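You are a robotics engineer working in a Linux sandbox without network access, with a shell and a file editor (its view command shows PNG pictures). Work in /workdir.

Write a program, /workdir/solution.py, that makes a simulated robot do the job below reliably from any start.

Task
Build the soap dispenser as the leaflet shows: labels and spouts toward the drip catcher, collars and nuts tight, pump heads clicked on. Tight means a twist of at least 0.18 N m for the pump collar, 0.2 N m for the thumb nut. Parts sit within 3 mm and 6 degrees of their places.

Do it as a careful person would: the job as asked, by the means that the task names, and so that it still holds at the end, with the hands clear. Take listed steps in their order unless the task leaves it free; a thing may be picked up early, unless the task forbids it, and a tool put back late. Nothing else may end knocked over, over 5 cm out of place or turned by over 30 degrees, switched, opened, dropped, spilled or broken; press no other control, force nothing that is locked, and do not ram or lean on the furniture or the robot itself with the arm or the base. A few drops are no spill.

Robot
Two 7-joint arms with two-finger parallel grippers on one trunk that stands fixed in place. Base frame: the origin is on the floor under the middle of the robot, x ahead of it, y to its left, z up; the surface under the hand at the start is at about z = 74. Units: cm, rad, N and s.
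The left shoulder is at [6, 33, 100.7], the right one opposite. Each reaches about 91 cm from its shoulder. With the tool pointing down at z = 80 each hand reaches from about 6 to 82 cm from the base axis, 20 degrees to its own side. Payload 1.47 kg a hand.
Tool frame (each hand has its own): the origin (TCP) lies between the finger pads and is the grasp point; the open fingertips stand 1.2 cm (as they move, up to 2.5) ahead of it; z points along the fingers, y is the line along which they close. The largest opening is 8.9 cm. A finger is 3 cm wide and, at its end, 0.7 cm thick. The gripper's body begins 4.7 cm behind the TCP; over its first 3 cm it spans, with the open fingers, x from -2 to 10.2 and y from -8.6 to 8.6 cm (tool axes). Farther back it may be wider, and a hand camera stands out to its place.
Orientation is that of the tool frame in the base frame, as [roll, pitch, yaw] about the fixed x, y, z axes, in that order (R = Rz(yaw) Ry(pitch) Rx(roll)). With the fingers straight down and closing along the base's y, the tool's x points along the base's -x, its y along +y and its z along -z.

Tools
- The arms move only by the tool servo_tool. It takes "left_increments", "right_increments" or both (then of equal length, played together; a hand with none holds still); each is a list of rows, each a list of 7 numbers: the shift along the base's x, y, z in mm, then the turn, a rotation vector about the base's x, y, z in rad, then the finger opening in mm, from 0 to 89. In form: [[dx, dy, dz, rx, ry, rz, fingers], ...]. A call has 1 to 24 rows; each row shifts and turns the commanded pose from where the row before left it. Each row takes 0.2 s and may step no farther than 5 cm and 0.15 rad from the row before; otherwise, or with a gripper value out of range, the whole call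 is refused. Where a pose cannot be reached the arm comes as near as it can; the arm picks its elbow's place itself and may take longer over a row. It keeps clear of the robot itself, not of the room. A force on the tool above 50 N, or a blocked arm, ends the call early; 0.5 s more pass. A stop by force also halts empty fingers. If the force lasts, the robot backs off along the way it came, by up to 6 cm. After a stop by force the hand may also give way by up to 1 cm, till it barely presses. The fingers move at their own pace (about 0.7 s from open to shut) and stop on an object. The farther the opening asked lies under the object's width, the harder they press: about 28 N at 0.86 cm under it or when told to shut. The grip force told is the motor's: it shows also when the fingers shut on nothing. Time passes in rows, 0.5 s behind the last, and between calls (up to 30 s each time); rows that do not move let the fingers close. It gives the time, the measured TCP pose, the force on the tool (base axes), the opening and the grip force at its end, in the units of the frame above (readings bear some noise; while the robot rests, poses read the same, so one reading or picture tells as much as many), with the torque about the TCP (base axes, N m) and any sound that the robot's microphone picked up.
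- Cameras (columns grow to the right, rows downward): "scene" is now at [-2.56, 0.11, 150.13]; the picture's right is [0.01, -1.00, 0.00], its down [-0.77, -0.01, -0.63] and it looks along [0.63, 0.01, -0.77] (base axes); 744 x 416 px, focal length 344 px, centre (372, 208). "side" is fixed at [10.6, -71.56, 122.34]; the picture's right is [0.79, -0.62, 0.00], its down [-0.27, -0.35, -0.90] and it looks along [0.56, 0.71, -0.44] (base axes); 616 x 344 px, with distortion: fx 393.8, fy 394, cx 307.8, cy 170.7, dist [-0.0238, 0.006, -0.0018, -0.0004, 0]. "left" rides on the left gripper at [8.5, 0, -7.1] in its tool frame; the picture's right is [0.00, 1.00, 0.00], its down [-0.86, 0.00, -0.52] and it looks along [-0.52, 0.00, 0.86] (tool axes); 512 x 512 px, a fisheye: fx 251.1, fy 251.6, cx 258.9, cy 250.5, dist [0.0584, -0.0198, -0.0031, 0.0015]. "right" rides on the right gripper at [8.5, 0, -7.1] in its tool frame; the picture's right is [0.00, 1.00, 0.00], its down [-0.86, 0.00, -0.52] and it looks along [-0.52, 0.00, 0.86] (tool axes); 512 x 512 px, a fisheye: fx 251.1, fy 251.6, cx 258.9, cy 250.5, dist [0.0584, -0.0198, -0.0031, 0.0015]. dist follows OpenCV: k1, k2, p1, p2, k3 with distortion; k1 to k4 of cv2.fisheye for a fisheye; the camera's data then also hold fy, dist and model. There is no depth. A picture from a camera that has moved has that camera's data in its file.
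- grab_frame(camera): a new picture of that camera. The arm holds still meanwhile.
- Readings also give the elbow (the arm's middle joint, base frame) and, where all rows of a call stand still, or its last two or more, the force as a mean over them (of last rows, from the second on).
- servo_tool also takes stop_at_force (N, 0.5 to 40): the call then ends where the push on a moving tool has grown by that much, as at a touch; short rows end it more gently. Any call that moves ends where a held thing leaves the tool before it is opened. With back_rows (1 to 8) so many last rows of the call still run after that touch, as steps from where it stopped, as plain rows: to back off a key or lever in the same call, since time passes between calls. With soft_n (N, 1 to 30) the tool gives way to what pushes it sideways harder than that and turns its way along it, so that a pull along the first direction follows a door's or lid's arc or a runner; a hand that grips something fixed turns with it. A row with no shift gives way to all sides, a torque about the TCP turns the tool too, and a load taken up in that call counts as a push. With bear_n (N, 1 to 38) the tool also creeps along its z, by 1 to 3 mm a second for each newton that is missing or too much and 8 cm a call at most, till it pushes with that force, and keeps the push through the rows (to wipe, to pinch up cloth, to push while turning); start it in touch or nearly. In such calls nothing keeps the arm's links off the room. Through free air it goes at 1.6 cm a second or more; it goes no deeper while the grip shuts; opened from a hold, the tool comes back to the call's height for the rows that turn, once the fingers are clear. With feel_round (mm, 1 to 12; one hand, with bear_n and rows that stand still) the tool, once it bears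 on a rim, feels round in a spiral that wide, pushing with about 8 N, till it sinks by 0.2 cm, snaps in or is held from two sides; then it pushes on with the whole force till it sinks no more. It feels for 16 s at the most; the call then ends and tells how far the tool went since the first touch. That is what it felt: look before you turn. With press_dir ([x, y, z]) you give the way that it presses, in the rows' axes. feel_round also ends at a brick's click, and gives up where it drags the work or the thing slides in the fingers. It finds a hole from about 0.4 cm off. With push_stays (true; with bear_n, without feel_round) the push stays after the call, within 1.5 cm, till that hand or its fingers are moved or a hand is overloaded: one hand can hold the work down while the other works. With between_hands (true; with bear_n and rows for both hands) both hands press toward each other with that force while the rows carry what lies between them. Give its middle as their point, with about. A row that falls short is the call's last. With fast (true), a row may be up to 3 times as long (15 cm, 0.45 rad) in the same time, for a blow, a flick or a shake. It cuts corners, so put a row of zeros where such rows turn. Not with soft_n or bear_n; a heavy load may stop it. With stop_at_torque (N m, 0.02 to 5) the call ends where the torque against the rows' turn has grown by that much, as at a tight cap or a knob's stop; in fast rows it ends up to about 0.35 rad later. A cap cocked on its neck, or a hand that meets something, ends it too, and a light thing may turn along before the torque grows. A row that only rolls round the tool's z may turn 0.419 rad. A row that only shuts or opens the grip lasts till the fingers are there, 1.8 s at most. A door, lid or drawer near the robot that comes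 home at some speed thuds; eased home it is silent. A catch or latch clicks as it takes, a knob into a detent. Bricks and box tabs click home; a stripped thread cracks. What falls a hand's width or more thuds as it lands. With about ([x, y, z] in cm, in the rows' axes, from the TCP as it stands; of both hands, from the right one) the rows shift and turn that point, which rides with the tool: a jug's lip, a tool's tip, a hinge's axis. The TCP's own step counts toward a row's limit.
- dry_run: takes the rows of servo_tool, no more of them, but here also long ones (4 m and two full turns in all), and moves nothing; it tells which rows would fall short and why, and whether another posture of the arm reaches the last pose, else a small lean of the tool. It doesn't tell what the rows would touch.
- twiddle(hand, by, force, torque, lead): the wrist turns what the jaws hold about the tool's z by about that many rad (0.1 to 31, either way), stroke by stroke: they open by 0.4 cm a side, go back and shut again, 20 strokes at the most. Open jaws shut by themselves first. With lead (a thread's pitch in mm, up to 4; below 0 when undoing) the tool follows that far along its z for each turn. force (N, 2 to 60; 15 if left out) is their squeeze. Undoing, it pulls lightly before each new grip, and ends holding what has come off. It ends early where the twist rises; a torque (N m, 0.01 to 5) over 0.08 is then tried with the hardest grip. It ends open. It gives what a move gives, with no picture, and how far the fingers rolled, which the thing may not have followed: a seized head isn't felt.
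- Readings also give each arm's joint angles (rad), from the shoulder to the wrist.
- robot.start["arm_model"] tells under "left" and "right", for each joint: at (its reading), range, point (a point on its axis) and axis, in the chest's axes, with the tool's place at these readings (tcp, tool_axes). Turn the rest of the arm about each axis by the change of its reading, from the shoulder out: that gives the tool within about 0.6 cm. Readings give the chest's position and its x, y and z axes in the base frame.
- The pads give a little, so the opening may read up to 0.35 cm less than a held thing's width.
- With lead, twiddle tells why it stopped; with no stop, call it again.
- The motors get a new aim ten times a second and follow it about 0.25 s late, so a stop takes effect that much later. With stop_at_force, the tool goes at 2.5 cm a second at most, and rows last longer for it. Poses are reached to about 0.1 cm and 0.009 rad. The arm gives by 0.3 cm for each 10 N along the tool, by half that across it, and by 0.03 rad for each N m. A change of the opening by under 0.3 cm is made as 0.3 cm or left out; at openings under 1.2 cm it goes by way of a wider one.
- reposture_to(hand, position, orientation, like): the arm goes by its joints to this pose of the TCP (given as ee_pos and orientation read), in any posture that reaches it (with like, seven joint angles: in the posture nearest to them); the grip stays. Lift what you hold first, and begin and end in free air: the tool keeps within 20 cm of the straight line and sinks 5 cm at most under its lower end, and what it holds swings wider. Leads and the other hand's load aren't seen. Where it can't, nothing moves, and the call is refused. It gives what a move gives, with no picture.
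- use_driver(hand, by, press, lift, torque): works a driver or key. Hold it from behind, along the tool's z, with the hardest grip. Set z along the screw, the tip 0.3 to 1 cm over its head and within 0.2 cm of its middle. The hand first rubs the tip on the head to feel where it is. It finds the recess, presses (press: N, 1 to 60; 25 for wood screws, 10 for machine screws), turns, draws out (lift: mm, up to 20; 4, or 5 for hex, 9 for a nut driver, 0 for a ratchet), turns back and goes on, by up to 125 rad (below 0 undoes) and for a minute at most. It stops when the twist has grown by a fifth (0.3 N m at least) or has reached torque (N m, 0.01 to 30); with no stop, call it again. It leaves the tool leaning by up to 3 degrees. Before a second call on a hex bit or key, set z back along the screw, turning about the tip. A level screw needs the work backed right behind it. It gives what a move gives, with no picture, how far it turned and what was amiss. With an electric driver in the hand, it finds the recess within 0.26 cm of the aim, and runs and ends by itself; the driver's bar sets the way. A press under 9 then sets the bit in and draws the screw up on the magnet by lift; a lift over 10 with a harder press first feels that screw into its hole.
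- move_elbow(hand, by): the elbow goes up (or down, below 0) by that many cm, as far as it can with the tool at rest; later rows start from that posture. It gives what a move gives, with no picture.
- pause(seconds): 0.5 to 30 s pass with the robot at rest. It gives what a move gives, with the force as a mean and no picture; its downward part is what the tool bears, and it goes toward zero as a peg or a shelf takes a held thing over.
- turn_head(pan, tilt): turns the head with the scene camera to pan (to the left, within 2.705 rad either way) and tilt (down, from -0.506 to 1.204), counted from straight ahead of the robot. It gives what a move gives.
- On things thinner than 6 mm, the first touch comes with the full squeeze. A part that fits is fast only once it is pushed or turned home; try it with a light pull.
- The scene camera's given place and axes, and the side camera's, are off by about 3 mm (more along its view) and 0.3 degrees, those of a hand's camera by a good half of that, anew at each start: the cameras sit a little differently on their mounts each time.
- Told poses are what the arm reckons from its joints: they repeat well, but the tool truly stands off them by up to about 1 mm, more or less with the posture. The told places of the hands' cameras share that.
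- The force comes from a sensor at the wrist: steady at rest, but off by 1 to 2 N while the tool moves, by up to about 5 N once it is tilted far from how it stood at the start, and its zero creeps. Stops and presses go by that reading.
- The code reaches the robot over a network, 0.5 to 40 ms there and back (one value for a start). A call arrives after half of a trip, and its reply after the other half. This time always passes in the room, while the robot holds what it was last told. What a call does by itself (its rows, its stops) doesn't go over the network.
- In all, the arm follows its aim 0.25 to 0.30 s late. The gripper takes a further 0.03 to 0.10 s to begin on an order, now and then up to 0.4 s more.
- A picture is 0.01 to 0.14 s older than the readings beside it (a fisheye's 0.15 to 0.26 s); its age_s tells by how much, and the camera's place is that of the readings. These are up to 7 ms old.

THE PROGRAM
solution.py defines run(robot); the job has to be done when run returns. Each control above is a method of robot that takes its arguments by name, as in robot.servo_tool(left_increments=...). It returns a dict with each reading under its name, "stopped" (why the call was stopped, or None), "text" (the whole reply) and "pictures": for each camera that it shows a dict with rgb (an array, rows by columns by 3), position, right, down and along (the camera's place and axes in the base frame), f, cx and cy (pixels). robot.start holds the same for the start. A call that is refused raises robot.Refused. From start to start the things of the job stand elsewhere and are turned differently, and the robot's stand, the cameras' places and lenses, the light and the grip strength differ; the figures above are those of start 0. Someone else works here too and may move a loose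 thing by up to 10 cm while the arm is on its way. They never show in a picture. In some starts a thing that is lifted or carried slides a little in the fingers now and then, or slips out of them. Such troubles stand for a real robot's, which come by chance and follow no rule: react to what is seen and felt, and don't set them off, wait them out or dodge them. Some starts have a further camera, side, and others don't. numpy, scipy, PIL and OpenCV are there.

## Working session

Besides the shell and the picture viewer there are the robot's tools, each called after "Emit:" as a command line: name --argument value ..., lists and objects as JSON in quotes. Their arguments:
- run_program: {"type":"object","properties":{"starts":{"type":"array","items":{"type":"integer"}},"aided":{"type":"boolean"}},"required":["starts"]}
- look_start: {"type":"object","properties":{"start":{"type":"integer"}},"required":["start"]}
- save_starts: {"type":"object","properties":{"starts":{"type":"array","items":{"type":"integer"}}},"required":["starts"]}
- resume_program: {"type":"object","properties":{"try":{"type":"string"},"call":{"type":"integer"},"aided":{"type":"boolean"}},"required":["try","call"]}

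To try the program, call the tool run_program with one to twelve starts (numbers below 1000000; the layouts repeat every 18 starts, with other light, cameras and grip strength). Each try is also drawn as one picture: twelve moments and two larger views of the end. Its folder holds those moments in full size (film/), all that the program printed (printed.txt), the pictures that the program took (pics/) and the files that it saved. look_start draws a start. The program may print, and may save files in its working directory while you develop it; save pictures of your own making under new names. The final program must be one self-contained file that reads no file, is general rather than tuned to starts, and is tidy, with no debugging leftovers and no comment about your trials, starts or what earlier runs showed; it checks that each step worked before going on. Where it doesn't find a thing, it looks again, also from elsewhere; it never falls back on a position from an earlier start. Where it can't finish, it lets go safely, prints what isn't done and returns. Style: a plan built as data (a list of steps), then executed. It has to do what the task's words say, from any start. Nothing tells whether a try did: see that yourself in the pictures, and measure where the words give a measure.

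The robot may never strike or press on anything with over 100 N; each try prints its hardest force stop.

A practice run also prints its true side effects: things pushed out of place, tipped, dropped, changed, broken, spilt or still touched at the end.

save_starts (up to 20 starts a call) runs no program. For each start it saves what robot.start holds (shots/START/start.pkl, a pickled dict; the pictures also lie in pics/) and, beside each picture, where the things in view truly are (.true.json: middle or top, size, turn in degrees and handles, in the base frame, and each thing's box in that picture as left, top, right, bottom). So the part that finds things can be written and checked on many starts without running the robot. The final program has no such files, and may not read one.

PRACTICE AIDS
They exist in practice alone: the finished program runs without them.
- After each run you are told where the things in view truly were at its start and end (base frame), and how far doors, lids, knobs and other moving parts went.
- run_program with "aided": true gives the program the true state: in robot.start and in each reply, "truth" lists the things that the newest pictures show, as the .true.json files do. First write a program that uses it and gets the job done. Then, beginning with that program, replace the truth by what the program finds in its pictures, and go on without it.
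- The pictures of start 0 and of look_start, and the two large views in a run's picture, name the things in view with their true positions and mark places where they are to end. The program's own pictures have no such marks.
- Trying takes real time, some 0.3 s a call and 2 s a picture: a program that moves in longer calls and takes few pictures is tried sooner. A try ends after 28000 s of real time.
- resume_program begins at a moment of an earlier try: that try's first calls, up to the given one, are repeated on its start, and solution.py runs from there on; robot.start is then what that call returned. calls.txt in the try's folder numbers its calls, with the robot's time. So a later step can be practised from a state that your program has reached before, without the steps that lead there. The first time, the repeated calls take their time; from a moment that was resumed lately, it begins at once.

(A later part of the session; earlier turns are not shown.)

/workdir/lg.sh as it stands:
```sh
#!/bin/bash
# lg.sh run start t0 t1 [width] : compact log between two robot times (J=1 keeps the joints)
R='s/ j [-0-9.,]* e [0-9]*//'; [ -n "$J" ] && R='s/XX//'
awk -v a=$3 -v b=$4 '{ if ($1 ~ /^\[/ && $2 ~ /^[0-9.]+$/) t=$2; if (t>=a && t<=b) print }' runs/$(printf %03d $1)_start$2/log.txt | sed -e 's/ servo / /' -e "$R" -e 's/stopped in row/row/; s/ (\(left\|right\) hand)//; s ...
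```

```bash
cd /workdir && cat src/f_hand.py src/h_plan.py
```

```text
# ---------------------------------------------------------------- the hands

HANDS = ("left", "right")
SIDE = {"left": 1, "right": -1}
SHOULDER = {hand: np.array([6.0, 33.0 * SIDE[hand], 100.7]) for hand in HANDS}
FINGERS_DOWN = np.diag([1.0, -1.0, -1.0])
CAMERA = np.array([8.5, 0.0, -7.1])
WIDE_OPEN = 8.9
LEAST_REACH = 0.7
MOST_ACROSS = 28.0         # how far a hand may go over to the side where the other one waits


def tool_pose(state):
    """From x, y, z, the heading of the camera's side, and the fingers' lean that way and to its left."""
    x, y, z, yaw, ahead, aside = state
    return frame((x, y, z), turn(UP * yaw) @ turn((aside, -ahead, 0)) @ FINGERS_DOWN)


def tool_state(pose, near):
    """The inverse of tool_pose, with the heading wound up to lie nearest to the given one."""
    lean = math.acos(np.clip(-pose[2, 2], -1, 1)) * heading(bearing(pose[:3, 2]))
    yaw = near + wrap(yaw_of(turn(np.cross(UP, lean)) @ pose[:3, :3]) - near)
    return np.array([*pose[:3, 3], yaw, lean @ heading(yaw), lean @ heading(yaw + math.pi / 2)])


def outward(hand, point):
    return bearing(np.subtract(point[:2], SHOULDER[hand][:2]))


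def easy_heading(hand, point):
    """The heading that leaves the wrist the most room to roll either way."""
    return outward(hand, point) - SIDE[hand] * rad(20)


def spare_reach(hand, poses):
    axis = poses[..., :3, 2]
    flange = poses[..., :3, 3] - 24.68 * axis - SHOULDER[hand]
    along = (flange * axis).sum(-1)
    return 64.89 - np.hypot(along, np.linalg.norm(flange - along[..., None] * axis, axis=-1) - 7.6)


def elbow_room(poses):
    """How far the fingers and the hand's camera stay outside the robot's own space."""
    points = np.stack([poses[..., :2, 3], poses[..., :2, 3] + poses[..., :2, :3] @ CAMERA])
    shoulder = np.hypot(points[..., 0] - SHOULDER["left"][0], np.abs(points[..., 1]) - SHOULDER["left"][1])
    return np.minimum(shoulder - 20.5, points[..., 0] - 19).min(0)


def strain(hand, poses):
    """What these poses cost the arm in stretch, roll and a straight wrist; infinite if out of bounds."""
    x, y, z = np.moveaxis(poses[..., :3, 3] - SHOULDER[hand], -1, 0)
    way, out = np.arctan2(y, x), np.hypot(x, y)
    roll = wrap(np.arctan2(poses[..., 0, 1], -poses[..., 1, 1]) - way + SIDE[hand] * rad(20))
    lean = np.arcsin(np.clip((poses[..., 0, 2] * x + poses[..., 1, 2] * y) / out, -1, 1))
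    aside = np.abs(poses[..., 1, 2] * x - poses[..., 0, 2] * y) / out
    wrist = out + 1j * z + (24.68j - 7.6) * np.exp(1j * lean)
    span = np.abs(wrist)
    bend = np.angle(wrist) - np.arccos(np.clip((344 + span ** 2) / (70.2 * span), -1, 1)) + rad(77) - lean
    spare, room = spare_reach(hand, poses), elbow_room(poses)
    cost = ((roll / 2.2) ** 4 + 0.1 * roll ** 2 + 0.3 * np.maximum(2.2 - spare, 0) ** 2
            + 0.8 * np.minimum(np.arctan2(aside + 0.05, bend), 1.4) ** 2 + 3 * aside ** 2
            + 0.08 * np.maximum(5 - room, 0) ** 2)
    flange = poses[..., :3, 3] - 24.68 * poses[..., :3, 2]
    across = np.maximum(-SIDE[hand] * poses[..., 1, 3] + 4, -SIDE[hand] * flange[..., 1])
    possible = ((spare > LEAST_REACH) & (np.abs(roll) < rad(135)) & (span > 17) & (room > 0)
                & (flange[..., 2] - 7.6 * np.sin(lean) > TABLE + 14) & (across < MOST_ACROSS))
    return np.where(possible, cost, np.inf)


def in_reach(hand, pose):
    """The pose, brought toward the shoulder or away from the robot as far as the arm needs."""
    while spare_reach(hand, pose) < LEAST_REACH:
        pose = shifted(pose, -0.2 * heading(outward(hand, pose[:3, 3])))
    while elbow_room(pose) < 0:
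        pose = shifted(pose, (0.2, 0, 0))
    return pose


def leaned_out(hand, pose):
    """The pose, leaned about its TCP as far as the arm needs to reach it."""
    swing = np.cross(heading(outward(hand, pose[:3, 3])), UP)
    for angle in np.radians(np.arange(0, 30, 0.5)):
        leaned = moved(pose, np.r_[0, 0, 0, angle * swing])
        if spare_reach(hand, leaned) >= LEAST_REACH:
            break
    return in_reach(hand, leaned)


def viewpoint(hand, eye, target):
    """The cost of putting the hand's camera at the eye with the target in plain view, and the pose for it."""
    poses = np.array([tool_pose((0, 0, 0, outward(hand, eye) + rad(swing), rad(lean), 0))
                      for swing in range(-105, 106, 15) for lean in (0, 10, 20, 30)])
    poses[:, :3, 3] = eye - poses[:, :3, :3] @ CAMERA
    x, y, z = ((target - eye) @ poses[:, :3, :3]).T
    off_centre = ((np.arctan2(x, z) + rad(10)) / rad(22)) ** 2 + (np.arctan2(y, z) / rad(42)) ** 2
    costs = strain(hand, poses) + off_centre ** 2
    return costs.min(), poses[costs.argmin()]


@cache
def hand_skin(opening):
    """Points all over the fingers, the gripper, its camera and the wrist, in the tool frame."""
    fingers = np.vstack([box_points(*box, 0.8 if i == 0 else 1.2) for i, box in enumerate(finger_boxes(opening))])
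    rest = [((-2, -5.05, -7.7), (2, 5.05, -4.7), 1.4), ((-3.8, -5.2, -17), (3.8, 5.2, -7.7), 1.7),
            ((6.3, -2.1, -9.5), (10.3, 2.1, -4.7), 1.4), ((3, -2, -14), (10, 2, -8), 2.0),
            ((-5.5, -5.5, -30), (5.5, 5.5, -17), 3.0)]
    return np.vstack([fingers, fingers * (1, -1, 1), *(box_points(*box) for box in rest)])


HOVER = 7.0


@dataclass(frozen=True)
class Handling:
    """How a part is held and set in its place."""
    width: float               # between the pads
    opening: float             # on the way in and out
    tips: float                # height of the fingertips over the part's foot
    entry: float               # the straight way down to its seat
    slack: float               # how far over its seat it may come to rest
    standoff: float            # how far the hand stands back to see the seat
    turns: tuple = (0,)        # turns of the part that are as good as none (degrees)
    headings: tuple = (0, 180)
    leans: tuple = (0, 5, 10, 15, 20, 25, 30)
    points: tuple = ((0, 0),)
    slants: tuple = (0,)       # leans along the line of the grip, which tip the part
    droop: float = 0.0         # how far it tips when it hangs from one wall
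    rough: bool = False        # the part shifts as the fingers shut, so that its pose in them is known only roughly
    last_lean: float = None    # the lean that the hand goes over to before it lets go, which rolls the part

    def grasp(self, point, yaw, lean, slant):
        back = 1.05 * np.clip(lean / rad(30), -1, 1)
        height = self.tips + (1.5 - abs(back)) * abs(math.sin(lean)) + self.width / 2 * abs(math.sin(slant))
        tool = tool_pose((*point, height, yaw, lean, slant))
        return shifted(tool, -tool[:3, :3] @ (-back, 0, fingertip(self.width)))

    def sag(self, grasp):
        """How the part tips about the fingertips, in its own frame, once it hangs from them."""
        pivot = np.array([grasp[0, 3], 0, self.tips + 0.4])
        tilt = turn((0, -rad(self.droop) * np.sign(pivot[0]), 0))
        return frame(pivot - tilt @ pivot, tilt)

    def roll(self, grasp):
        """How the part is rolled over before it is let go, in its own frame."""
        if self.last_lean is None:
            return np.eye(4)
        return self.grasp((0, 0), tool_state(grasp, 0)[3], rad(self.last_lean), 0) @ inverse(grasp)

    @cached_property
    def grasps(self):
        """Tool poses in the part's frame, how little each is liked, and whether it is slanted."""
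        options = [(point, *np.radians(angles)) for point in self.points
                   for angles in product(self.headings, self.leans, self.slants)]
        return (np.array([self.grasp(*option) for option in options]),
                np.array([2 * lean ** 2 + (y / 10) ** 2 + 20 * abs(slant) for (_, y), _, lean, slant in options]),
                np.array([slant != 0 for *_, slant in options]))


ALL_ROUND = tuple(range(0, 360, 15))
HANDLING = {
    CATCHER: Handling(0.3, 2.5, 0.8, 3.0, 0.3, 4.0, (0, 180), (90, 270), (0, 8, 16),
                      ((-1.87, 0), (1.87, 0)), droop=4.5),
    **dict.fromkeys(BOTTLES, Handling(2.46, 4.4, 9.5, 3.6, 0.5, 7.0, (0,), tuple(range(0, 360, 10)),
                                      (0, 8, 16, 24, 32, 40, 46, 52))),
    TUBE: Handling(1.38, 3.2, 10.05, 11.0, 0.4, 3.0, ALL_ROUND, ALL_ROUND, (15, 22, 28, 35)),
    COLLAR: Handling(3.19, 4.5, 0.3, 5.8, 0.55, 4.0, ALL_ROUND, ALL_ROUND),
    BAR: Handling(4.99, 6.3, 0.15, 7.0, 0.5, 3.0, (0, 180), (90, 270), (0, 8, 16, 25),
                  tuple((0, y) for y in (-10, -7, -3.5, 0, 3.5, 7, 10)), (0, -3, 3, -6, 6)),
    NUT: Handling(2.56, 4.0, 0.25, 2.4, 0.5, 3.5, ALL_ROUND, ALL_ROUND, (0, 5, 10, 15, 20, 25, 30, 35)),
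    HEAD: Handling(2.39, 4.0, 0.5, 2.6, 0.9, 3.5, (0,), (-20, -10, 0, 10, 20)),
    **{FALLEN[bottle]: Handling(5.35, 7.0, 1.5, 4.0, 0.6, 3.0, (), (0, 180), (0, 35, 45, 55), ((1.0, 0),))
       for bottle in BOTTLES},
    FALLEN[TUBE]: Handling(1.38, 3.2, 0.15, 11.0, 0.5, 3.0, ALL_ROUND, (0, 180), (-18, -10, 0, 35, 45),
                           ((5.3, 0),)),
}
ROLLING = {}
for ring in RINGS:
    low = replace(HANDLING[ring], tips=0.15, turns=(), leans=(0, 10, 20))
    HANDLING[FALLEN[ring]] = replace(low, tips=0.4, headings=(0, 180), slants=(0, -10, 10))
    HANDLING[FLIPPED[ring]] = low
    ROLLING[FALLEN[ring]] = replace(low, headings=(180,), leans=(44, 50), last_lean=-30)
    ROLLING[FLIPPED[ring]] = replace(low, leans=(51,), last_lean=-33)
LAST_RESORTS = {
    CATCHER: (replace(HANDLING[CATCHER], leans=(0, 16), slants=(-12, 12, -18, 18), droop=0, slack=0.5, rough=True),),
    **dict.fromkeys((FALLEN[bottle] for bottle in BOTTLES), (
        Handling(5.35, 7.0, 2.4, 4.0, 0.6, 3.0, (), (0, 180), (0, 15, 30, 45), ((-3.9, 0), (-2, 0), (0, 0), (2.5, 0)),
                 rough=True),
        Handling(2.46, 4.4, 1.5, 4.0, 0.6, 3.0, (), (0, 180), (0,), ((6.1, 0),), (0, -15, 15, -30, 30),
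                 rough=True))),
    **{FALLEN[ring]: (Handling(ring.shape.height, 3.2, 1.1, 4.0, 0.6, 3.0, (), (90, 270), (0, 10, 20), rough=True),)
       for ring in RINGS},
}


# ---------------------------------------------------------------- planning

@dataclass(frozen=True, eq=False)
class Leg:
    """One pick and place: the hand, its pose in the part's frame, and where the part goes."""
    cost: float
    hand: str
    handling: Handling
    grasp: np.ndarray
    goal: np.ndarray
    last: bool


def way_out(tool):
    """The direction along the finger pads that is nearest to straight up."""
    way = UP - tool[2, 1] * tool[:3, 1]
    return way / np.linalg.norm(way)


def crowding(tool, rise, opening, things):
    """How tight it is for the hand at this pose and on the way up from it; infinite if it would touch."""
    skin = apply(tool, hand_skin(opening))
    room = gaps(np.vstack([skin + z * way_out(tool) for z in np.linspace(0, rise, 4)]), things)
    return np.inf if room.min() < 0.05 else (np.maximum(1.2 - room[1:], 0) ** 2).sum()


def strains(poses, grasps, rise):
    """By hand, pose of the part and grasp."""
    tools = poses[:, None] @ grasps
    return np.array([np.maximum(strain(hand, tools), strain(hand, shifted(tools, rise * UP))) for hand in HANDS])


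class Planner:
    """Chooses how to move one thing among the others."""

    def __init__(self, thing, others, avoid=None, handling=None):
        self.thing, self.others, self.avoid, self.handling = thing, others, avoid, handling or HANDLING[thing.kind]
        self.grasps, self.dislike, slanted = self.handling.grasps
        self.carried = np.array([self.handling.roll(grasp) @ inverse(self.handling.sag(grasp)) @ grasp
                                 for grasp in self.grasps])
        self.unfit = np.where(slanted & (not self.handling.rough), np.inf, 0)
        self.pick = strains(thing.pose[None], self.grasps, HOVER) + self.dislike
        for leg in thing.tried:
            self.pick[HANDS.index(leg.hand), 0] += np.linalg.norm(self.grasps - leg.grasp, axis=(1, 2)) < 0.7
        self.pick_room = cache(lambda grasp: self.room(thing.pose, self.grasps[grasp], HOVER))

    def room(self, pose, grasp, rise):
        return crowding(pose @ grasp, rise, self.handling.opening, self.others)

    def cheapest(self, costs, poses, rise, last):
        best, tried = None, 0
        for index in np.argsort(costs, axis=None):
            hand, pose, grasp = np.unravel_index(index, costs.shape)
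            cost = costs[hand, pose, grasp]
            if cost >= (best.cost if best else np.inf) or tried > (60 if best else 600):
                break
            cost += self.pick_room(grasp)
            if cost < (best.cost if best else np.inf):
                cost, tried = cost + self.room(poses[pose], self.carried[grasp], rise), tried + 1
                if cost < (best.cost if best else np.inf):
                    goal = poses[pose] @ self.handling.roll(self.grasps[grasp])
                    best = Leg(cost, HANDS[hand], self.handling, self.grasps[grasp], goal, last)
        return best

    def direct(self, goals):
        swing = np.array([0.05 * (turn_between(goal, self.thing.pose) ** 2).sum() for goal in goals])
        rise = self.handling.entry
        costs = self.pick + strains(goals, self.carried, rise) + swing[:, None] + self.unfit
        return self.cheapest(costs, goals, rise, True)

    def free_spots(self, standing=False):
        """Poses on the open table where the thing could be set down, or stood up, and what each costs."""
        thing, poses, costs = self.thing, [], []
        kind = thing.part if standing else thing.kind
        outline = kind.shape.skin[::3]
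        for x, y, _ in grid((35, 62, -42, 55), 5, 0).reshape(-1, 3):
            for yaw in np.arange(0, math.pi if kind.period == math.pi else 2 * math.pi, math.pi / 6):
                pose = upright(x, y, TABLE, yaw)
                points = apply(pose, outline)
                room = np.array([points[:, 0].min() - 24] + [
                    min(solid.gap(apply(inverse(other.pose), points)).min() for solid in other.kind.shape.solids[:2])
                    - (9 if other is self.avoid else 4 if other.kind.shape.height > 4 else 0)
                    for other in self.others if apart(other.pose, pose) < 12 + other.radius + thing.radius])
                if room.min() > 1.5:
                    poses.append(pose @ kind.attitude @ inverse(thing.kind.attitude))
                    costs.append((np.maximum(5 - room, 0) ** 2).sum() / 10 + 0.02 * apart(pose, thing.pose))
        return np.reshape(poses, (-1, 4, 4)), np.array(costs)

    def aside(self, onward=None, standing=False):
        """A leg to a free spot. Onward, if given, tells what it costs to go on from each spot."""
        poses, costs = self.free_spots(standing)
        if self.thing.kind is TUBE or not len(poses):
            return None
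        costs = costs + (onward(poses) if onward else 0)
        return self.cheapest(self.pick + strains(poses, self.carried, HOVER) + costs[:, None] + 2, poses, HOVER, False)

    def relay_costs(self, goals, poses):
        """What it costs to take the thing on from each of the poses to one of the goals."""
        put = strains(goals, self.carried, self.handling.entry) + self.dislike + self.unfit
        onward = np.full(put.shape, np.inf)
        for index in np.argsort(put, axis=None)[:min(200, np.isfinite(put).sum())]:
            at = np.unravel_index(index, put.shape)
            onward[at] = put[at] + self.room(goals[at[1]], self.carried[at[2]], self.handling.entry)
        return (strains(poses, self.carried, HOVER) + onward.min(1, keepdims=True, initial=np.inf)).min((0, 2))

    def pick_costs(self, poses):
        """What it costs to pick the thing up at each of the poses."""
        return np.array([costs.min() + self.room(pose, self.grasps[costs.argmin()], HOVER) if costs.min() < 4 else np.inf
                         for pose, costs in zip(poses, strains(poses, self.grasps, HOVER).min(0))])

    def toward(self, goal):
        """The next leg that brings the thing toward its goal, or None.

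        A thing that rests on others goes to the open table first. There a fallen bottle is stood up, and a ring
        is rolled upright by a quarter turn at a time.
        """
        thing = self.thing
        if thing.kind in ROLLING:
            roller = Planner(thing, self.others, handling=ROLLING[thing.kind])
            leg, onward = roller.aside(), roller.pick_costs
        elif self.handling.turns:
            goals = np.array([goal @ upright(0, 0, 0, rad(angle)) for angle in self.handling.turns])
            goals = goals @ inverse(thing.kind.attitude)
            leg, onward = self.direct(goals), partial(self.relay_costs, goals)
        else:
            goals = self.free_spots(standing=True)[0]
            leg, onward = self.aside(standing=True), partial(self.relay_costs, goals)
        if not leg or thing.heaped or leg.cost > (9 if thing.kind.standing else 6):
            detour = self.aside(onward)
            if detour and (not leg or thing.heaped or detour.cost < leg.cost):
                leg = detour
        for handling in LAST_RESORTS.get(thing.kind, ()):
            planner = Planner(thing, self.others, handling=handling)
            leg = leg or (handling.turns and planner.direct(goals)) or planner.aside()
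        return leg


def from_above(hand, thing, yaw, rise=0.0):
    """The tool pose for screwing a ring, or so far over it: as upright as the arm can reach it."""
    handling = HANDLING[thing.kind]
    pads, grip = fingertip(handling.width) - 0.6, thing.pose[:3, 3] + (handling.tips + 0.7 + rise) * UP
    pose = leaned_out(hand, tool_pose((*grip + pads * UP, yaw, 0, 0)))
    return shifted(pose, (grip - apply(pose, (0, 0, pads))) * (1, 1, 0))


def way_between(hand, start, end):
    """Tool poses about 1.5 cm apart from one tool state to another, all within reach."""
    count = math.ceil(max(np.linalg.norm(end[:3] - start[:3]) / 1.5, np.linalg.norm(end[3:] - start[3:]) / 0.1, 1))
    return [in_reach(hand, tool_pose(state)) for state in np.linspace(start, end, count + 1)[1:]]


def route(hand, start, end, skin, things, backs):
    """The lowest way up, across and down between two tool states that keeps the skin clear, or None.

    Gives the states at its corners, which are drawn toward the robot by one of the backs. Near its ends the
    way may pass as close to things as the ends do.
    """
    def room(pose):
        return gaps(apply(pose, skin), things)

    ends = [(pose, room(pose)) for pose in map(tool_pose, (start, end))]

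    def clear(pose, margin):
        need = np.minimum(*(there + margin / 8 * apart(pose, at) for at, there in ends))
        return (room(pose) > np.minimum(need, margin) - 0.25).all()

    lowest = max(start[2], end[2])
    for margin, height, back in product((1.6, 0.7), np.arange(lowest, max(lowest, 109) + 0.1, 2.0), backs):
        tops = [np.r_[state[0] - back * (state[0] > 50), state[1], height, state[3:]] for state in (start, end)]
        states = [start, *tops, end]
        if all(room(tool_pose(top)).min() > 0.1 for top in tops) and all(
                clear(pose, margin) for a, b in zip(states, states[1:]) for pose in way_between(hand, a, b)):
            return states[1:]
    return None
```

Emit:
run_program --starts '[11,4,5,0,14,8]' --aided true

```text
start 11: the program ran to its end; ended at 805 s after 334 calls; force stops 0; side effects: none; picture: runs/031_start11/film.png
truly, at the start (base frame, cm): shampoo bottle middle [76.3, 24.3, 79.5], turned -144.0 degrees; pump tube middle [73.9, -17.2, 81.3], turned 105.0 degrees; conditioner bottle middle [83.8, 37.6, 79.5], turned 60.0 degrees; pump tube middle [75.3, -22.5, 81.3], turned 105.0 degrees; body wash bottle middle [48.4, 8.5, 79.5], turned 154.0 degrees; pump tube middle [76.7, -27.8, 81.3], turned 105.0 degrees; lock bar middle [64.6, 57.5, 74.4], turned 173.0 degrees; drip catcher middle [53.3, 40.6, 74.8], turned 40.0 degrees; pump collar middle [60.6, -16.4, 75.2], turned 99.0 degrees; pump head middle [51.7, -17.8, 75.4], turned -81.0 degrees; pump collar middle [61.6, -22.7, 75.2], turned 99.0 degrees; pump head middle [52.8, -24.1, 75.4], turned -81.0 degrees; pump collar middle [62.7, -29.0, 75.2], turned 99.0 degrees; pump head middle [53.8, -30.5, 75.4], turned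 -81.0 degrees; thumb nut middle [62.6, -34.8, 75.1], turned 99.0 degrees; thumb nut middle [54.7, -36.1, 75.1], turned 99.0 degrees
truly, at the end (base frame, cm): shampoo bottle middle [76.3, 24.3, 79.5], turned -144.0 degrees; pump tube middle [73.9, -17.2, 81.3], turned 105.0 degrees; conditioner bottle middle [83.8, 37.6, 79.5], turned 60.0 degrees; pump tube middle [75.3, -22.5, 81.3], turned 105.0 degrees; body wash bottle middle [48.4, 8.5, 79.5], turned 154.0 degrees; pump tube middle [76.7, -27.8, 81.3], turned 105.0 degrees; lock bar middle [64.6, 57.5, 74.4], turned 173.0 degrees; drip catcher middle [53.3, 40.6, 74.8], turned 40.0 degrees; pump collar middle [57.5, -14.9, 75.3], turned 38.0 degrees; pump head middle [49.6, -19.9, 75.4], turned -80.0 degrees; pump collar middle [42.2, 2.5, 74.9], turned 18.0 degrees; pump head middle [52.8, -24.1, 75.4], turned -81.0 degrees; pump collar middle [41.3, -32.7, 74.9], turned 112.0 degrees; pump head middle [53.8, -30.5, 75.4], turned -81.0 degrees; thumb nut middle [34.3, -17.5, 74.7], turned 75.0 degrees; thumb nut middle [48.2, 2.6, 75.2], turned -131.0 degrees
125 ring 0 - test drop
    FLIP roll    FALL move    FALL roll  -> up .0 t0
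341 COLLAR 0 - test drop
  -> up .0 t0
395 ring 1 - test drop
    FALL move    FALL roll  -> up .0 t0
608 COLLAR 1 - test drop
  -> up .0 t0
692 ring 2 - test drop
734 ring 2   NO PLAN FALLEN[ring]
761 COLLAR 2 - test drop
  -> up .0 t0
805 COLLAR 2 The dispenser is built.
cpu 78

start 4: the program ran to its end; ended at 1057 s after 419 calls; force stops 0; side effects: none; picture: runs/031_start4/film.png
truly, at the start (base frame, cm): shampoo bottle middle [89.5, 16.1, 79.5], turned 51.0 degrees; pump tube middle [74.4, -32.5, 81.3], turned 84.0 degrees; conditioner bottle middle [29.8, 17.1, 79.5], turned 78.0 degrees; pump tube middle [73.8, -37.9, 81.3], turned 84.0 degrees; body wash bottle middle [75.1, -15.7, 79.5], turned 21.0 degrees; pump tube middle [73.2, -43.4, 81.3], turned 84.0 degrees; lock bar middle [50.5, 40.8, 74.4], turned 59.0 degrees; drip catcher middle [36.9, 1.9, 74.8], turned 107.0 degrees; pump collar middle [61.0, -33.1, 75.2], turned 74.0 degrees; pump head middle [52.3, -30.7, 75.4], turned -106.0 degrees; pump collar middle [59.3, -39.3, 75.2], turned 74.0 degrees; pump head middle [50.6, -36.9, 75.4], turned -106.0 degrees; pump collar middle [57.5, -45.5, 75.2], turned 74.0 degrees; pump head middle [48.9, -43.1, 75.4], turned -106.0 degrees; thumb nut middle [55.1, -50.7, 75.1], turned 74.0 degrees; thumb nut middle [47.4, -48.5, 75.1], turned 74.0 degrees
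truly, at the end (base frame, cm): shampoo bottle middle [89.5, 16.1, 79.5], turned 51.0 degrees; pump tube middle [74.4, -32.5, 81.3], turned 84.0 degrees; conditioner bottle middle [29.8, 17.1, 79.5], turned 78.0 degrees; pump tube middle [73.8, -37.9, 81.3], turned 84.0 degrees; body wash bottle middle [75.1, -15.7, 79.5], turned 21.0 degrees; pump tube middle [73.2, -43.4, 81.3], turned 84.0 degrees; lock bar middle [50.5, 40.8, 74.4], turned 59.0 degrees; drip catcher middle [36.9, 1.9, 74.8], turned 107.0 degrees; pump collar middle [55.7, -21.4, 74.9], turned 94.0 degrees; pump head middle [52.3, -30.8, 75.4], turned -105.0 degrees; pump collar middle [34.7, -11.8, 74.9], turned 3.0 degrees; pump head middle [50.6, -36.8, 75.4], turned -103.0 degrees; pump collar middle [39.3, -17.3, 74.9], turned 30.0 degrees; pump head middle [48.9, -43.1, 75.4], turned -107.0 degrees; thumb nut middle [44.6, 7.5, 74.7], turned -30.0 degrees; thumb nut middle [47.3, -16.7, 74.7], turned 173.0 degrees
126 ring 0 - test drop
  -> up .0 t0
190 COLLAR 0 - test drop
    FLIP move    FLIP roll    FALL roll395 COLLAR 0 - the arm fell short
    FALL roll    FALL roll    FALL move    FALL roll  -> up .0 t0
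572 ring 1 - test drop
    FALL move    FALL roll  -> up .0 t0
782 COLLAR 1 - test drop
    FALL roll  -> up .0 t0
940 ring 2 - test drop
  -> up .0 t0
1004 COLLAR 2 - test drop
  -> up .0 t0
1056 COLLAR 2 The dispenser is built.
cpu 103

start 5: the program ran to its end; ended at 1446 s after 595 calls; force stops 0; side effects: none; picture: runs/031_start5/film.png
truly, at the start (base frame, cm): shampoo bottle middle [77.0, 22.2, 79.5], turned -131.0 degrees; pump tube middle [76.0, -8.5, 81.3], turned 78.0 degrees; conditioner bottle middle [85.2, 34.7, 79.5], turned 160.0 degrees; pump tube middle [74.8, -13.9, 81.3], turned 78.0 degrees; body wash bottle middle [35.7, 43.8, 79.5], turned -150.0 degrees; pump tube middle [73.7, -19.3, 81.3], turned 78.0 degrees; lock bar middle [62.7, 42.1, 74.4], turned -107.0 degrees; drip catcher middle [47.2, 28.6, 74.8], turned 106.0 degrees; pump collar middle [57.4, -14.1, 75.2], turned 93.0 degrees; pump head middle [48.4, -14.5, 75.4], turned -87.0 degrees; pump collar middle [57.7, -20.4, 75.2], turned 93.0 degrees; pump head middle [48.7, -20.9, 75.4], turned -87.0 degrees; pump collar middle [58.0, -26.8, 75.2], turned 93.0 degrees; pump head middle [49.1, -27.3, 75.4], turned -87.0 degrees; thumb nut middle [57.3, -32.6, 75.1], turned 93.0 degrees; thumb nut middle [49.4, -33.0, 75.1], turned 93.0 degrees
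truly, at the end (base frame, cm): shampoo bottle middle [77.0, 22.2, 79.5], turned -131.0 degrees; pump tube middle [76.0, -8.5, 81.3], turned 78.0 degrees; conditioner bottle middle [85.2, 34.7, 79.5], turned 160.0 degrees; pump tube middle [74.8, -13.9, 81.3], turned 78.0 degrees; body wash bottle middle [35.7, 43.8, 79.5], turned -150.0 degrees; pump tube middle [73.7, -19.3, 81.3], turned 78.0 degrees; lock bar middle [62.7, 42.1, 74.4], turned -107.0 degrees; drip catcher middle [47.2, 28.6, 74.8], turned 106.0 degrees; pump collar middle [34.7, 3.5, 74.9], turned 180.0 degrees; pump head middle [48.4, -14.5, 75.4], turned -87.0 degrees; pump collar middle [39.5, -2.3, 74.9], turned -151.0 degrees; pump head middle [48.7, -20.9, 75.4], turned -87.0 degrees; pump collar middle [34.9, -12.1, 74.9], turned -63.0 degrees; pump head middle [49.1, -27.3, 75.4], turned -87.0 degrees; thumb nut middle [59.3, -42.2, 74.7], turned -1.0 degrees; thumb nut middle [34.3, -31.6, 74.7], turned -1.0 degrees
124 ring 0 - test drop
    FLIP roll    FALL roll  -> up .0 t0
358 COLLAR 0 - test drop
    FLIP roll    FALL roll  -> up .0 t0
600 ring 1 - test drop
    FALL move    FALL roll  -> up .0 t0
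788 COLLAR 1 - test drop
    FLIP roll    FALL roll  -> up .0 t0
1057 ring 2 - test drop
    FLIP roll    FALL roll  -> up .0 t0
1264 COLLAR 2 - test drop
    FALL move    FALL roll  -> up .0 t0
1446 COLLAR 2 The dispenser is built.
cpu 94

start 0: the program ran to its end; ended at 856 s after 327 calls; force stops 0; side effects: none; picture: runs/031_start0/film.png
truly, at the start (base frame, cm): shampoo bottle middle [80.2, 10.4, 79.5], turned 24.0 degrees; pump tube middle [76.1, -29.1, 81.3], turned 56.0 degrees; conditioner bottle middle [71.3, 22.7, 79.5], turned 49.0 degrees; pump tube middle [73.0, -33.7, 81.3], turned 56.0 degrees; body wash bottle middle [47.8, -1.3, 79.5], turned 4.0 degrees; pump tube middle [69.9, -38.2, 81.3], turned 56.0 degrees; lock bar middle [59.1, 32.4, 74.4], turned -90.0 degrees; drip catcher middle [43.5, 22.2, 74.8], turned -63.0 degrees; pump collar middle [58.3, -21.5, 75.2], turned 92.0 degrees; pump head middle [49.3, -21.9, 75.4], turned -88.0 degrees; pump collar middle [58.6, -27.9, 75.2], turned 92.0 degrees; pump head middle [49.6, -28.3, 75.4], turned -88.0 degrees; pump collar middle [58.8, -34.3, 75.2], turned 92.0 degrees; pump head middle [49.8, -34.7, 75.4], turned -88.0 degrees; thumb nut middle [58.0, -40.0, 75.1], turned 92.0 degrees; thumb nut middle [50.0, -40.4, 75.1], turned 92.0 degrees
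truly, at the end (base frame, cm): shampoo bottle middle [80.2, 10.4, 79.5], turned 24.0 degrees; pump tube middle [76.1, -29.1, 81.3], turned 56.0 degrees; conditioner bottle middle [71.3, 22.7, 79.5], turned 49.0 degrees; pump tube middle [73.0, -33.7, 81.3], turned 56.0 degrees; body wash bottle middle [47.8, -1.3, 79.5], turned 4.0 degrees; pump tube middle [69.9, -38.2, 81.3], turned 56.0 degrees; lock bar middle [59.1, 32.4, 74.4], turned -90.0 degrees; drip catcher middle [43.5, 22.2, 74.8], turned -63.0 degrees; pump collar middle [58.3, -21.5, 75.3], turned 92.0 degrees; pump head middle [49.3, -21.9, 75.4], turned -88.0 degrees; pump collar middle [65.3, -24.6, 74.9], turned 35.0 degrees; pump head middle [49.6, -28.3, 75.4], turned -88.0 degrees; pump collar middle [58.8, -34.3, 75.3], turned 92.0 degrees; pump head middle [49.8, -34.7, 75.4], turned -88.0 degrees; thumb nut middle [35.8, 14.5, 75.0], turned -44.0 degrees; thumb nut middle [50.6, -49.9, 74.7], turned 48.0 degrees
126 ring 0 - test drop
  -> up .0 t0
179 COLLAR 0 - test drop
  -> up .0 t0
262 ring 1 - test drop
323 ring 1 - it isn't plain how the thumb nut lies
846 ring 1 Stopped: it isn't plain how the thumb nut lies
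856 ring 1 Not done: put ring 1 in place; put COLLAR 1 in place; put ri
cpu 135

start 14: the program ran to its end; ended at 1422 s after 575 calls; force stops 0; side effects: none; picture: runs/031_start14/film.png
truly, at the start (base frame, cm): shampoo bottle middle [84.9, 27.6, 79.5], turned 107.0 degrees; pump tube middle [70.9, -28.8, 81.3], turned 73.0 degrees; conditioner bottle middle [82.3, 36.1, 79.5], turned 97.0 degrees; pump tube middle [69.3, -34.1, 81.3], turned 73.0 degrees; body wash bottle middle [47.9, -7.5, 79.5], turned 73.0 degrees; pump tube middle [67.8, -39.3, 81.3], turned 73.0 degrees; lock bar middle [43.8, 37.8, 74.4], turned 18.0 degrees; drip catcher middle [36.0, 21.2, 74.8], turned 179.0 degrees; pump collar middle [52.6, -22.7, 75.2], turned 105.0 degrees; pump head middle [43.9, -25.0, 75.4], turned -75.0 degrees; pump collar middle [54.3, -28.8, 75.2], turned 105.0 degrees; pump head middle [45.6, -31.2, 75.4], turned -75.0 degrees; pump collar middle [55.9, -35.0, 75.2], turned 105.0 degrees; pump head middle [47.2, -37.4, 75.4], turned -75.0 degrees; thumb nut middle [56.4, -40.8, 75.1], turned 105.0 degrees; thumb nut middle [48.7, -42.9, 75.1], turned 105.0 degrees
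truly, at the end (base frame, cm): shampoo bottle middle [84.9, 27.6, 79.5], turned 107.0 degrees; pump tube middle [70.9, -28.8, 81.3], turned 73.0 degrees; conditioner bottle middle [82.3, 36.1, 79.5], turned 97.0 degrees; pump tube middle [69.3, -34.1, 81.3], turned 73.0 degrees; body wash bottle middle [47.9, -7.5, 79.5], turned 73.0 degrees; pump tube middle [67.8, -39.3, 81.3], turned 73.0 degrees; lock bar middle [43.8, 37.8, 74.4], turned 18.0 degrees; drip catcher middle [36.0, 21.2, 74.8], turned 179.0 degrees; pump collar middle [63.6, 48.9, 74.9], turned -169.0 degrees; pump head middle [43.9, -25.0, 75.4], turned -75.0 degrees; pump collar middle [39.7, 10.0, 74.9], turned -117.0 degrees; pump head middle [45.6, -31.2, 75.4], turned -75.0 degrees; pump collar middle [34.8, -2.4, 74.9], turned -89.0 degrees; pump head middle [47.2, -37.4, 75.4], turned -75.0 degrees; thumb nut middle [39.5, 2.4, 74.7], turned 151.0 degrees; thumb nut middle [45.9, 8.1, 74.7], turned -80.0 degrees
135 ring 0 - test drop
    FLIP roll    FALL move    FALL roll  -> up .0 t0
411 COLLAR 0 - test drop
    FLIP roll    FALL roll646 COLLAR 0 - it isn't plain how the pump collar lies
  -> up .0 t0
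812 ring 1 - test drop
    FLIP move    FLIP roll    FALL move    FALL roll  -> up .0 t0
1121 COLLAR 1 - test drop
  -> up .0 t0
1185 ring 2 - test drop
  -> up .0 t0
1246 COLLAR 2 - test drop
    FALL move    FALL roll  -> up .0 t0
1421 COLLAR 2 The dispenser is built.
cpu 108

start 8: the program ran to its end; ended at 1340 s after 508 calls; force stops 0; side effects: none; picture: runs/031_start8/film.png
truly, at the start (base frame, cm): shampoo bottle middle [74.4, 40.3, 79.5], turned 143.0 degrees; pump tube middle [76.7, -12.0, 81.3], turned 78.0 degrees; conditioner bottle middle [75.4, 15.9, 79.5], turned 29.0 degrees; pump tube middle [75.5, -17.4, 81.3], turned 78.0 degrees; body wash bottle middle [76.7, 4.5, 79.5], turned 80.0 degrees; pump tube middle [74.4, -22.8, 81.3], turned 78.0 degrees; lock bar middle [60.0, 50.9, 74.4], turned -103.0 degrees; drip catcher middle [41.1, 9.8, 74.8], turned -97.0 degrees; pump collar middle [62.0, -11.8, 75.2], turned 87.0 degrees; pump head middle [53.0, -11.3, 75.4], turned -93.0 degrees; pump collar middle [61.6, -18.2, 75.2], turned 87.0 degrees; pump head middle [52.6, -17.7, 75.4], turned -93.0 degrees; pump collar middle [61.3, -24.6, 75.2], turned 87.0 degrees; pump head middle [52.3, -24.1, 75.4], turned -93.0 degrees; thumb nut middle [59.9, -30.2, 75.1], turned 87.0 degrees; thumb nut middle [51.9, -29.8, 75.1], turned 87.0 degrees
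truly, at the end (base frame, cm): shampoo bottle middle [74.4, 40.3, 79.5], turned 143.0 degrees; pump tube middle [76.7, -12.0, 81.3], turned 79.0 degrees; conditioner bottle middle [75.4, 15.9, 79.5], turned 29.0 degrees; pump tube middle [75.6, -17.4, 81.3], turned 79.0 degrees; body wash bottle middle [76.7, 4.5, 79.5], turned 80.0 degrees; pump tube middle [74.5, -22.8, 81.3], turned 79.0 degrees; lock bar middle [60.0, 50.9, 74.4], turned -103.0 degrees; drip catcher middle [43.7, 15.8, 74.8], turned -92.0 degrees; pump collar middle [62.4, -15.4, 75.3], turned 148.0 degrees; pump head middle [53.0, -11.3, 75.4], turned -93.0 degrees; pump collar middle [59.3, -42.0, 74.9], turned 90.0 degrees; pump head middle [52.6, -17.7, 75.4], turned -93.0 degrees; pump collar middle [39.9, -6.1, 74.9], turned 74.0 degrees; pump head middle [52.3, -24.1, 75.4], turned -93.0 degrees; thumb nut middle [71.7, -22.6, 75.8], turned -131.0 degrees; thumb nut middle [39.0, 3.1, 74.7], turned -147.0 degrees
125 ring 0 - test drop
220 ring 0 - the thumb nut isn't to be seen
270 ring 0   NO PLAN FALLEN[ring]
311 COLLAR 0 - test drop
  -> up .0 t0
408 ring 1 - test drop
    FLIP roll    FALL roll  -> up .0 t0
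683 COLLAR 1 - test drop
    FLIP roll    FALL move    FALL roll893 COLLAR 1 - it isn't plain how the pump collar lies
  -> up .0 t0
963 ring 2 - test drop
1019 ring 2 - it isn't plain how the thumb nut lies
1264 ring 2   NO PLAN FLIPPED[ring]
1294 COLLAR 2 - test drop
  -> up .0 t0
1340 COLLAR 2 The dispenser is built.
cpu 208
```

```bash
cd /workdir && ./lg.sh 31 11 690 740 200 | tail -22; echo ------; ./lg.sh 31 0 262 400 200 | tail -40; echo -----; ./lg.sh 31 8 960 1270 200 | grep -v look | tail -30
```

```text
696.3 l n18  p 50.21,-0.81,95.83 a -37.5,26.1,-0.3 F 0.4,-0.2,0.2 w 4.96
697.9 l n3  p 50.21,-0.81,95.83 a -37.5,26.1,-0.3 F 0.3,-0.3,0.3 w 8.84
  look v093 left
701.1 l n13  p 34.75,12.21,96.83 a -35.6,15.8,0.1 F 0.4,-0.3,0.4 w 8.84
  look v094 left
705.3 l n18  p 41.99,45.95,106.02 a 0.1,14.7,0.1 F 0.2,-0.3,0.5 w 8.84
709.2 r n17  p 33.98,-18.47,97.17 a 27.1,13.6,0.4 F -0.1,0.2,0.3 w 8.88
  look v095 right
   refind thumb nut True FALLEN[ring] 3s (48.15,2.90,74.00 y142.0 t0.0) TRUE [48.2, 2.6] z[74.0, 76.5] y-41.0 t90
717.0 r n23  p 42.51,3.28,87.91 a -58.6,-0.1,0 F -0.1,0.2,0.4 w 8.88
  look v096 right
722.4 r n24  p 42.04,-45.95,105.98 a 0.1,15,-0.1 F -0.2,0.5,0.4 w 8.88
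723.9 r repos n0  p 42.03,-45.99,105.96 a -0,15,-0.1 F -0.4,0.5,0.6 w 8.88
729.3 r n24  p 44.64,3.17,84.91 a 51.7,-0.2,0 F -0.4,0.1,0.2 w 8.88
730.0 r n1  p 44.64,3.17,84.93 a 51.7,-0.2,0 F -0.2,0.2,0.2 w 8.88
  look v097 right
734.5 r n19  p 41.68,4.23,87.92 a 139.7,0.1,0.2 F -0.1,0.3,0.3 w 8.88
  look v098 right
   refind thumb nut True FALLEN[ring] 2s (48.15,2.67,74.00 y138.1 t0.0) TRUE [48.2, 2.6] z[74.0, 76.5] y-41.0 t90
   plan thumb nut 1.4s None
## 734.5   NO PLAN FALLEN[ring]
## 734.5 put COLLAR 2 in place
------
   refind thumb nut True  1s (35.90,14.64,74.00 y0.0 t0.0) TRUE [35.8, 14.5] z[73.6, 76.4] y46.0 t45
314.1 l n24  p 37.29,12.86,80.88 a -135.8,-0,-0.1 F -0.3,0.2,-0.3 w 8.87
  look v041 left
319.3 l n23  p 36.33,14.08,80.92 a -19.6,0.1,-0.1 F -0.3,0.3,0 w 8.87
  look v042 left
323.9 l n20  p 38.12,14.06,80.88 a 72.6,-0.1,-0.1 F 0.1,0.1,0 w 8.87
  look v043 left
   refind thumb nut False  3s (35.90,14.64,74.00 y0.0 t0.0) TRUE [35.8, 14.5] z[73.6, 76.4] y46.0 t45
## 323.9   again: it isn't plain how the thumb nut lies
332.8 l n24  p 36.21,17.44,96.88 a -27,14.9,0.1 F 0,-0.2,0.7 w 8.87
333.9 l n3  p 36.23,17.44,96.88 a -26.9,14.9,0.2 F 0.1,-0.3,0.8 w 8.87
  look v044 left
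336.8 l n11  p 26.19,28.55,97.3 a -16.5,12,0.1 F -0.1,-0.3,0.4 w 8.87
  look v045 left
340.0 l n13  p 24.05,7.98,97.14 a -54.2,13.5,-0.2 F -0.2,0.1,0.6 w 8.87
  look v046 left
   refind thumb nut True  2s (35.88,14.57,74.00 y0.0 t0.0) TRUE [35.8, 14.5] z[73.6, 76.4] y46.0 t45
347.4 l n24  p 37.26,12.9,80.98 a -135.8,-0,-0.1 F 0,0.4,-0.2 w 8.87
  look v047 left
352.9 l n24  p 40.61,35.77,105.93 a -42.2,10.4,-0.2 F -0.3,-0.3,0.5 w 8.87
355.4 l n10  p 42.04,46.03,105.99 a -0.2,15.1,-0.1 F -0.2,-0.1,0.2 w 8.87
357.4 l repos n0  p 42.04,46.01,105.99 a 0,14.9,0 F -0.1,0.4,0.4 w 8.87
362.4 l n22  p 36.23,14.07,80.97 a -19.3,0.3,-0.1 F 0,0.5,0 w 8.87
  look v048 left
367.0 l n20  p 38.05,14.06,80.95 a 72.6,0.1,-0.1 F -0.3,-0.2,0 w 8.87
  look v049 left
   refind thumb nut False  4s (35.88,14.57,74.00 y0.0 t0.0) TRUE [35.8, 14.5] z[73.6, 76.4] y46.0 t45
## 367.0   again: it isn't plain how the thumb nut lies
376.1 l n24  p 36.1,17.45,96.96 a -27.4,15.1,0.2 F 0,-0.3,0.5 w 8.87
377.3 l n3  p 36.12,17.45,96.98 a -27.2,15.1,0.2 F -0.1,-0.4,0.5 w 8.87
  look v050 left
380.1 l n11  p 26.06,28.41,97.23 a -16.5,12,0 F 0,-0.1,0.6 w 8.87
  look v051 left
383.4 l n13  p 24,7.9,97.16 a -54.2,13.3,0 F -0.1,0,0.7 w 8.87
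  look v052 left
   refind thumb nut True  2s (35.91,14.61,74.00 y0.0 t0.0) TRUE [35.8, 14.5] z[73.6, 76.4] y46.0 t45
390.9 l n24  p 37.29,12.93,80.91 a -135.7,-0,-0 F -0.3,0.3,0.1 w 8.87
  look v053 left
395.5 l n20  p 36.29,14.2,80.96 a -19.4,-0,-0 F 0.3,0.2,0.4 w 8.87
  look v054 left
-----
   refind thumb nut True FLIPPED[ring] 8s (38.97,3.04,74.00 y179.2 t0.0) TRUE [39.0, 3.1] z[74.0, 75.4] y-57.0 t180
1184.0 r n24  p 40.44,3.67,80.87 a -52.8,0,-0.2 F -0.3,-0.4,0.1 w 8.83
1185.0 r n2  p 40.45,3.69,80.9 a -52.8,0,-0.1 F -0.4,-0.5,0.3 w 8.83
1190.5 r n24  p 42,-45.99,105.98 a -0,14.8,-0 F -0.5,-0.4,0.3 w 8.83
1191.5 r n2  p 42,-45.96,105.98 a -0,14.8,-0 F -0.5,-0.6,0.3 w 8.83
1192.9 r repos n0  p 41.98,-45.98,105.93 a 0,15.2,0.1 F -0.7,-0.1,0.7 w 8.83
1198.3 r n24  p 39.41,3.29,80.9 a 59.2,-0.3,-0.1 F -0.6,-0.3,0.1 w 8.83
1199.3 r n2  p 39.42,3.3,80.94 a 59.2,-0.2,-0.2 F -0.5,-0.4,0.1 w 8.83
1203.7 r n19  p 39.47,4.59,80.89 a 147.8,-0.2,-0.1 F -0.4,-0.3,0.2 w 8.83
   refind thumb nut False FLIPPED[ring] 4s (38.97,3.04,74.00 y179.2 t0.0) TRUE [39.0, 3.1] z[74.0, 75.4] y-57.0 t180
## 1203.7   again: it isn't plain how the thumb nut lies
1213.0 r n24  p 41.12,-0.33,96.22 a 45.8,21.5,0.2 F -1.3,-0.5,0.7 w 8.83
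1214.4 r n4  p 41.15,-0.45,96.28 a 43.2,22,-0.2 F -0.9,-0.5,0.7 w 8.83
1219.2 r n21  p 41.98,-45.95,106.02 a -0.2,15,-0.1 F -0.7,-0.3,0.2 w 8.83
1223.2 l n17  p 25.41,19.01,97.25 a -35.8,12.1,0 F 0,0.6,0.1 w 8.88
1227.3 l n17  p 41.96,46.01,105.97 a 0,15,0 F 0,0.4,0.1 w 8.88
1231.7 r n19  p 26,-13.65,97.33 a 44.2,12,0.3 F -0.8,-0.5,0.5 w 8.83
   refind thumb nut True FLIPPED[ring] 8s (38.96,3.10,74.00 y-179.9 t0.0) TRUE [39.0, 3.1] z[74.0, 75.4] y-57.0 t180
1244.8 r n24  p 40.39,3.85,80.84 a -52.8,-0.1,0.1 F -0.8,-0.5,0.2 w 8.83
1245.8 r n2  p 40.39,3.86,80.86 a -52.7,-0.1,0.1 F -0.7,-0.6,0.2 w 8.83
1251.2 r n24  p 41.96,-45.95,106.05 a -0.1,14.8,-0.2 F -0.7,-0.4,0.1 w 8.83
1252.2 r n2  p 41.96,-45.92,106.04 a -0.1,14.8,-0.2 F -0.8,-0.5,0 w 8.83
1253.6 r repos n0  p 41.96,-46.01,105.95 a -0.1,15.1,-0.2 F -1,-0.5,0.3 w 8.83
1259.0 r n24  p 39.35,3.4,80.91 a 59.3,-0.1,0.3 F -0.7,-0.7,0.2 w 8.83
1260.0 r n2  p 39.37,3.4,80.94 a 59.3,-0.1,0.2 F -0.7,-0.7,0.1 w 8.83
1264.5 r n19  p 39.45,4.73,80.96 a 148,-0.2,-0.2 F -0.5,-0.8,0.1 w 8.83
   refind thumb nut True FLIPPED[ring] 4s (39.04,2.98,74.00 y-179.9 t0.0) TRUE [39.0, 3.1] z[74.0, 75.4] y-57.0 t180
   plan thumb nut 1.3s None
## 1264.5   NO PLAN FLIPPED[ring]
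## 1264.5 put COLLAR 2 in place
```

```bash
cd /workdir && ./lg.sh 31 8 960 1270 200 | grep -E "look|refind" | tail -16 | cut -c1-150; cat t1.py | head -40; sed -n '/^def draw2/,/^def /p' dev.py | head -30
```

```text
  look v144 right
  look v145 left
  look v146 right
   refind thumb nut True FLIPPED[ring] 8s (38.97,3.04,74.00 y179.2 t0.0) TRUE [39.0, 3.1] z[74.0, 75.4] y-57.0 t180
  look v147 right
  look v148 right
  look v149 right
   refind thumb nut False FLIPPED[ring] 4s (38.97,3.04,74.00 y179.2 t0.0) TRUE [39.0, 3.1] z[74.0, 75.4] y-57.0 t180
  look v150 right
  look v151 left
  look v152 right
   refind thumb nut True FLIPPED[ring] 8s (38.96,3.10,74.00 y-179.9 t0.0) TRUE [39.0, 3.1] z[74.0, 75.4] y-57.0 t180
  look v153 right
  look v154 right
  look v155 right
   refind thumb nut True FLIPPED[ring] 4s (39.04,2.98,74.00 y-179.9 t0.0) TRUE [39.0, 3.1] z[74.0, 75.4] y-57.0 t180
from dev import *
import re
def last(run,s,t):
    v=None
    for l in open(f'runs/{run:03d}_start{s}/log.txt'):
        m=re.match(r'\[\d+\] ([\d.]+) ',l)
        if m and float(m.group(1))>t: break
        m=re.search(r'look v(\d+)',l)
        if m: v=int(m.group(1))
    return v
def crop(v,at,half=16,size=400):
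    c=v.project(np.array([at],float))[0]; h=half*v.focal[0]/np.linalg.norm(v.eye-at); sc=size/2/h
    M=np.array([[sc,0,size/2-sc*c[0]],[0,sc,size/2-sc*c[1]]])
    im=np.ascontiguousarray(np.clip(cv2.warpAffine(255*(v.rgb/255)**0.8,M,(size,size),flags=cv2.INTER_CUBIC),0,255).astype(np.uint8)[:,:,::-1]); cv2.putText(im,v.name,(3,14),0,0.5,(0,255,255),1); return im
if __name__=='__main__':
    ims=[]
    for s,t,at in [(10,331,(64.5,12,79)),(9,547,(69.5,0,79)),(13,683,(72,-1,78)),(16,160,(52,8,76))]:
        n=last(25,s,t); ims+=[crop(V(25,s,k),at,12,330) for k in (n-1,n)]
    tile(ims,4,'v/a.png')
def draw2(v,shape,pose,size=420,text='',gain=1.0,pad=10,reach=2):
    """model points coloured by how well they are borne out"""
    pts,nr,off,st=v.find_edges(shape,pose,reach); E=shape.edges(apply(inverse(pose),v.eye)); al=v.project(apply(pose,E[:,:3])); uv=v.project(pts)
    c=(al.min(0)+al.max(0))/2; half=(al.max(0)-al.min(0)).max()/2+pad; sc=size/2/half
    M=np.array([[sc,0,size/2-sc*c[0]],[0,sc,size/2-sc*c[1]]])
    im=np.ascontiguousarray(np.clip(cv2.warpAffine(255*(v.rgb/255)**(1/gain),M,(size,size),flags=cv2.INTER_CUBIC),0,255).astype(np.uint8)[:,:,::-1])
    for p,o,s in zip(uv,off,st):
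        q=s*np.exp(-.5*(o/.9)**2); cv2.circle(im,tuple(((M@[*p,1])*16).astype(int)),24,(0,int(255*q),int(255*(1-q))),-1,cv2.LINE_AA,4)
    cv2.putText(im,text or v.name,(3,14),0,0.5,(0,255,255),1)
    return im
Kind.__repr__=lambda k:'Kind'
```

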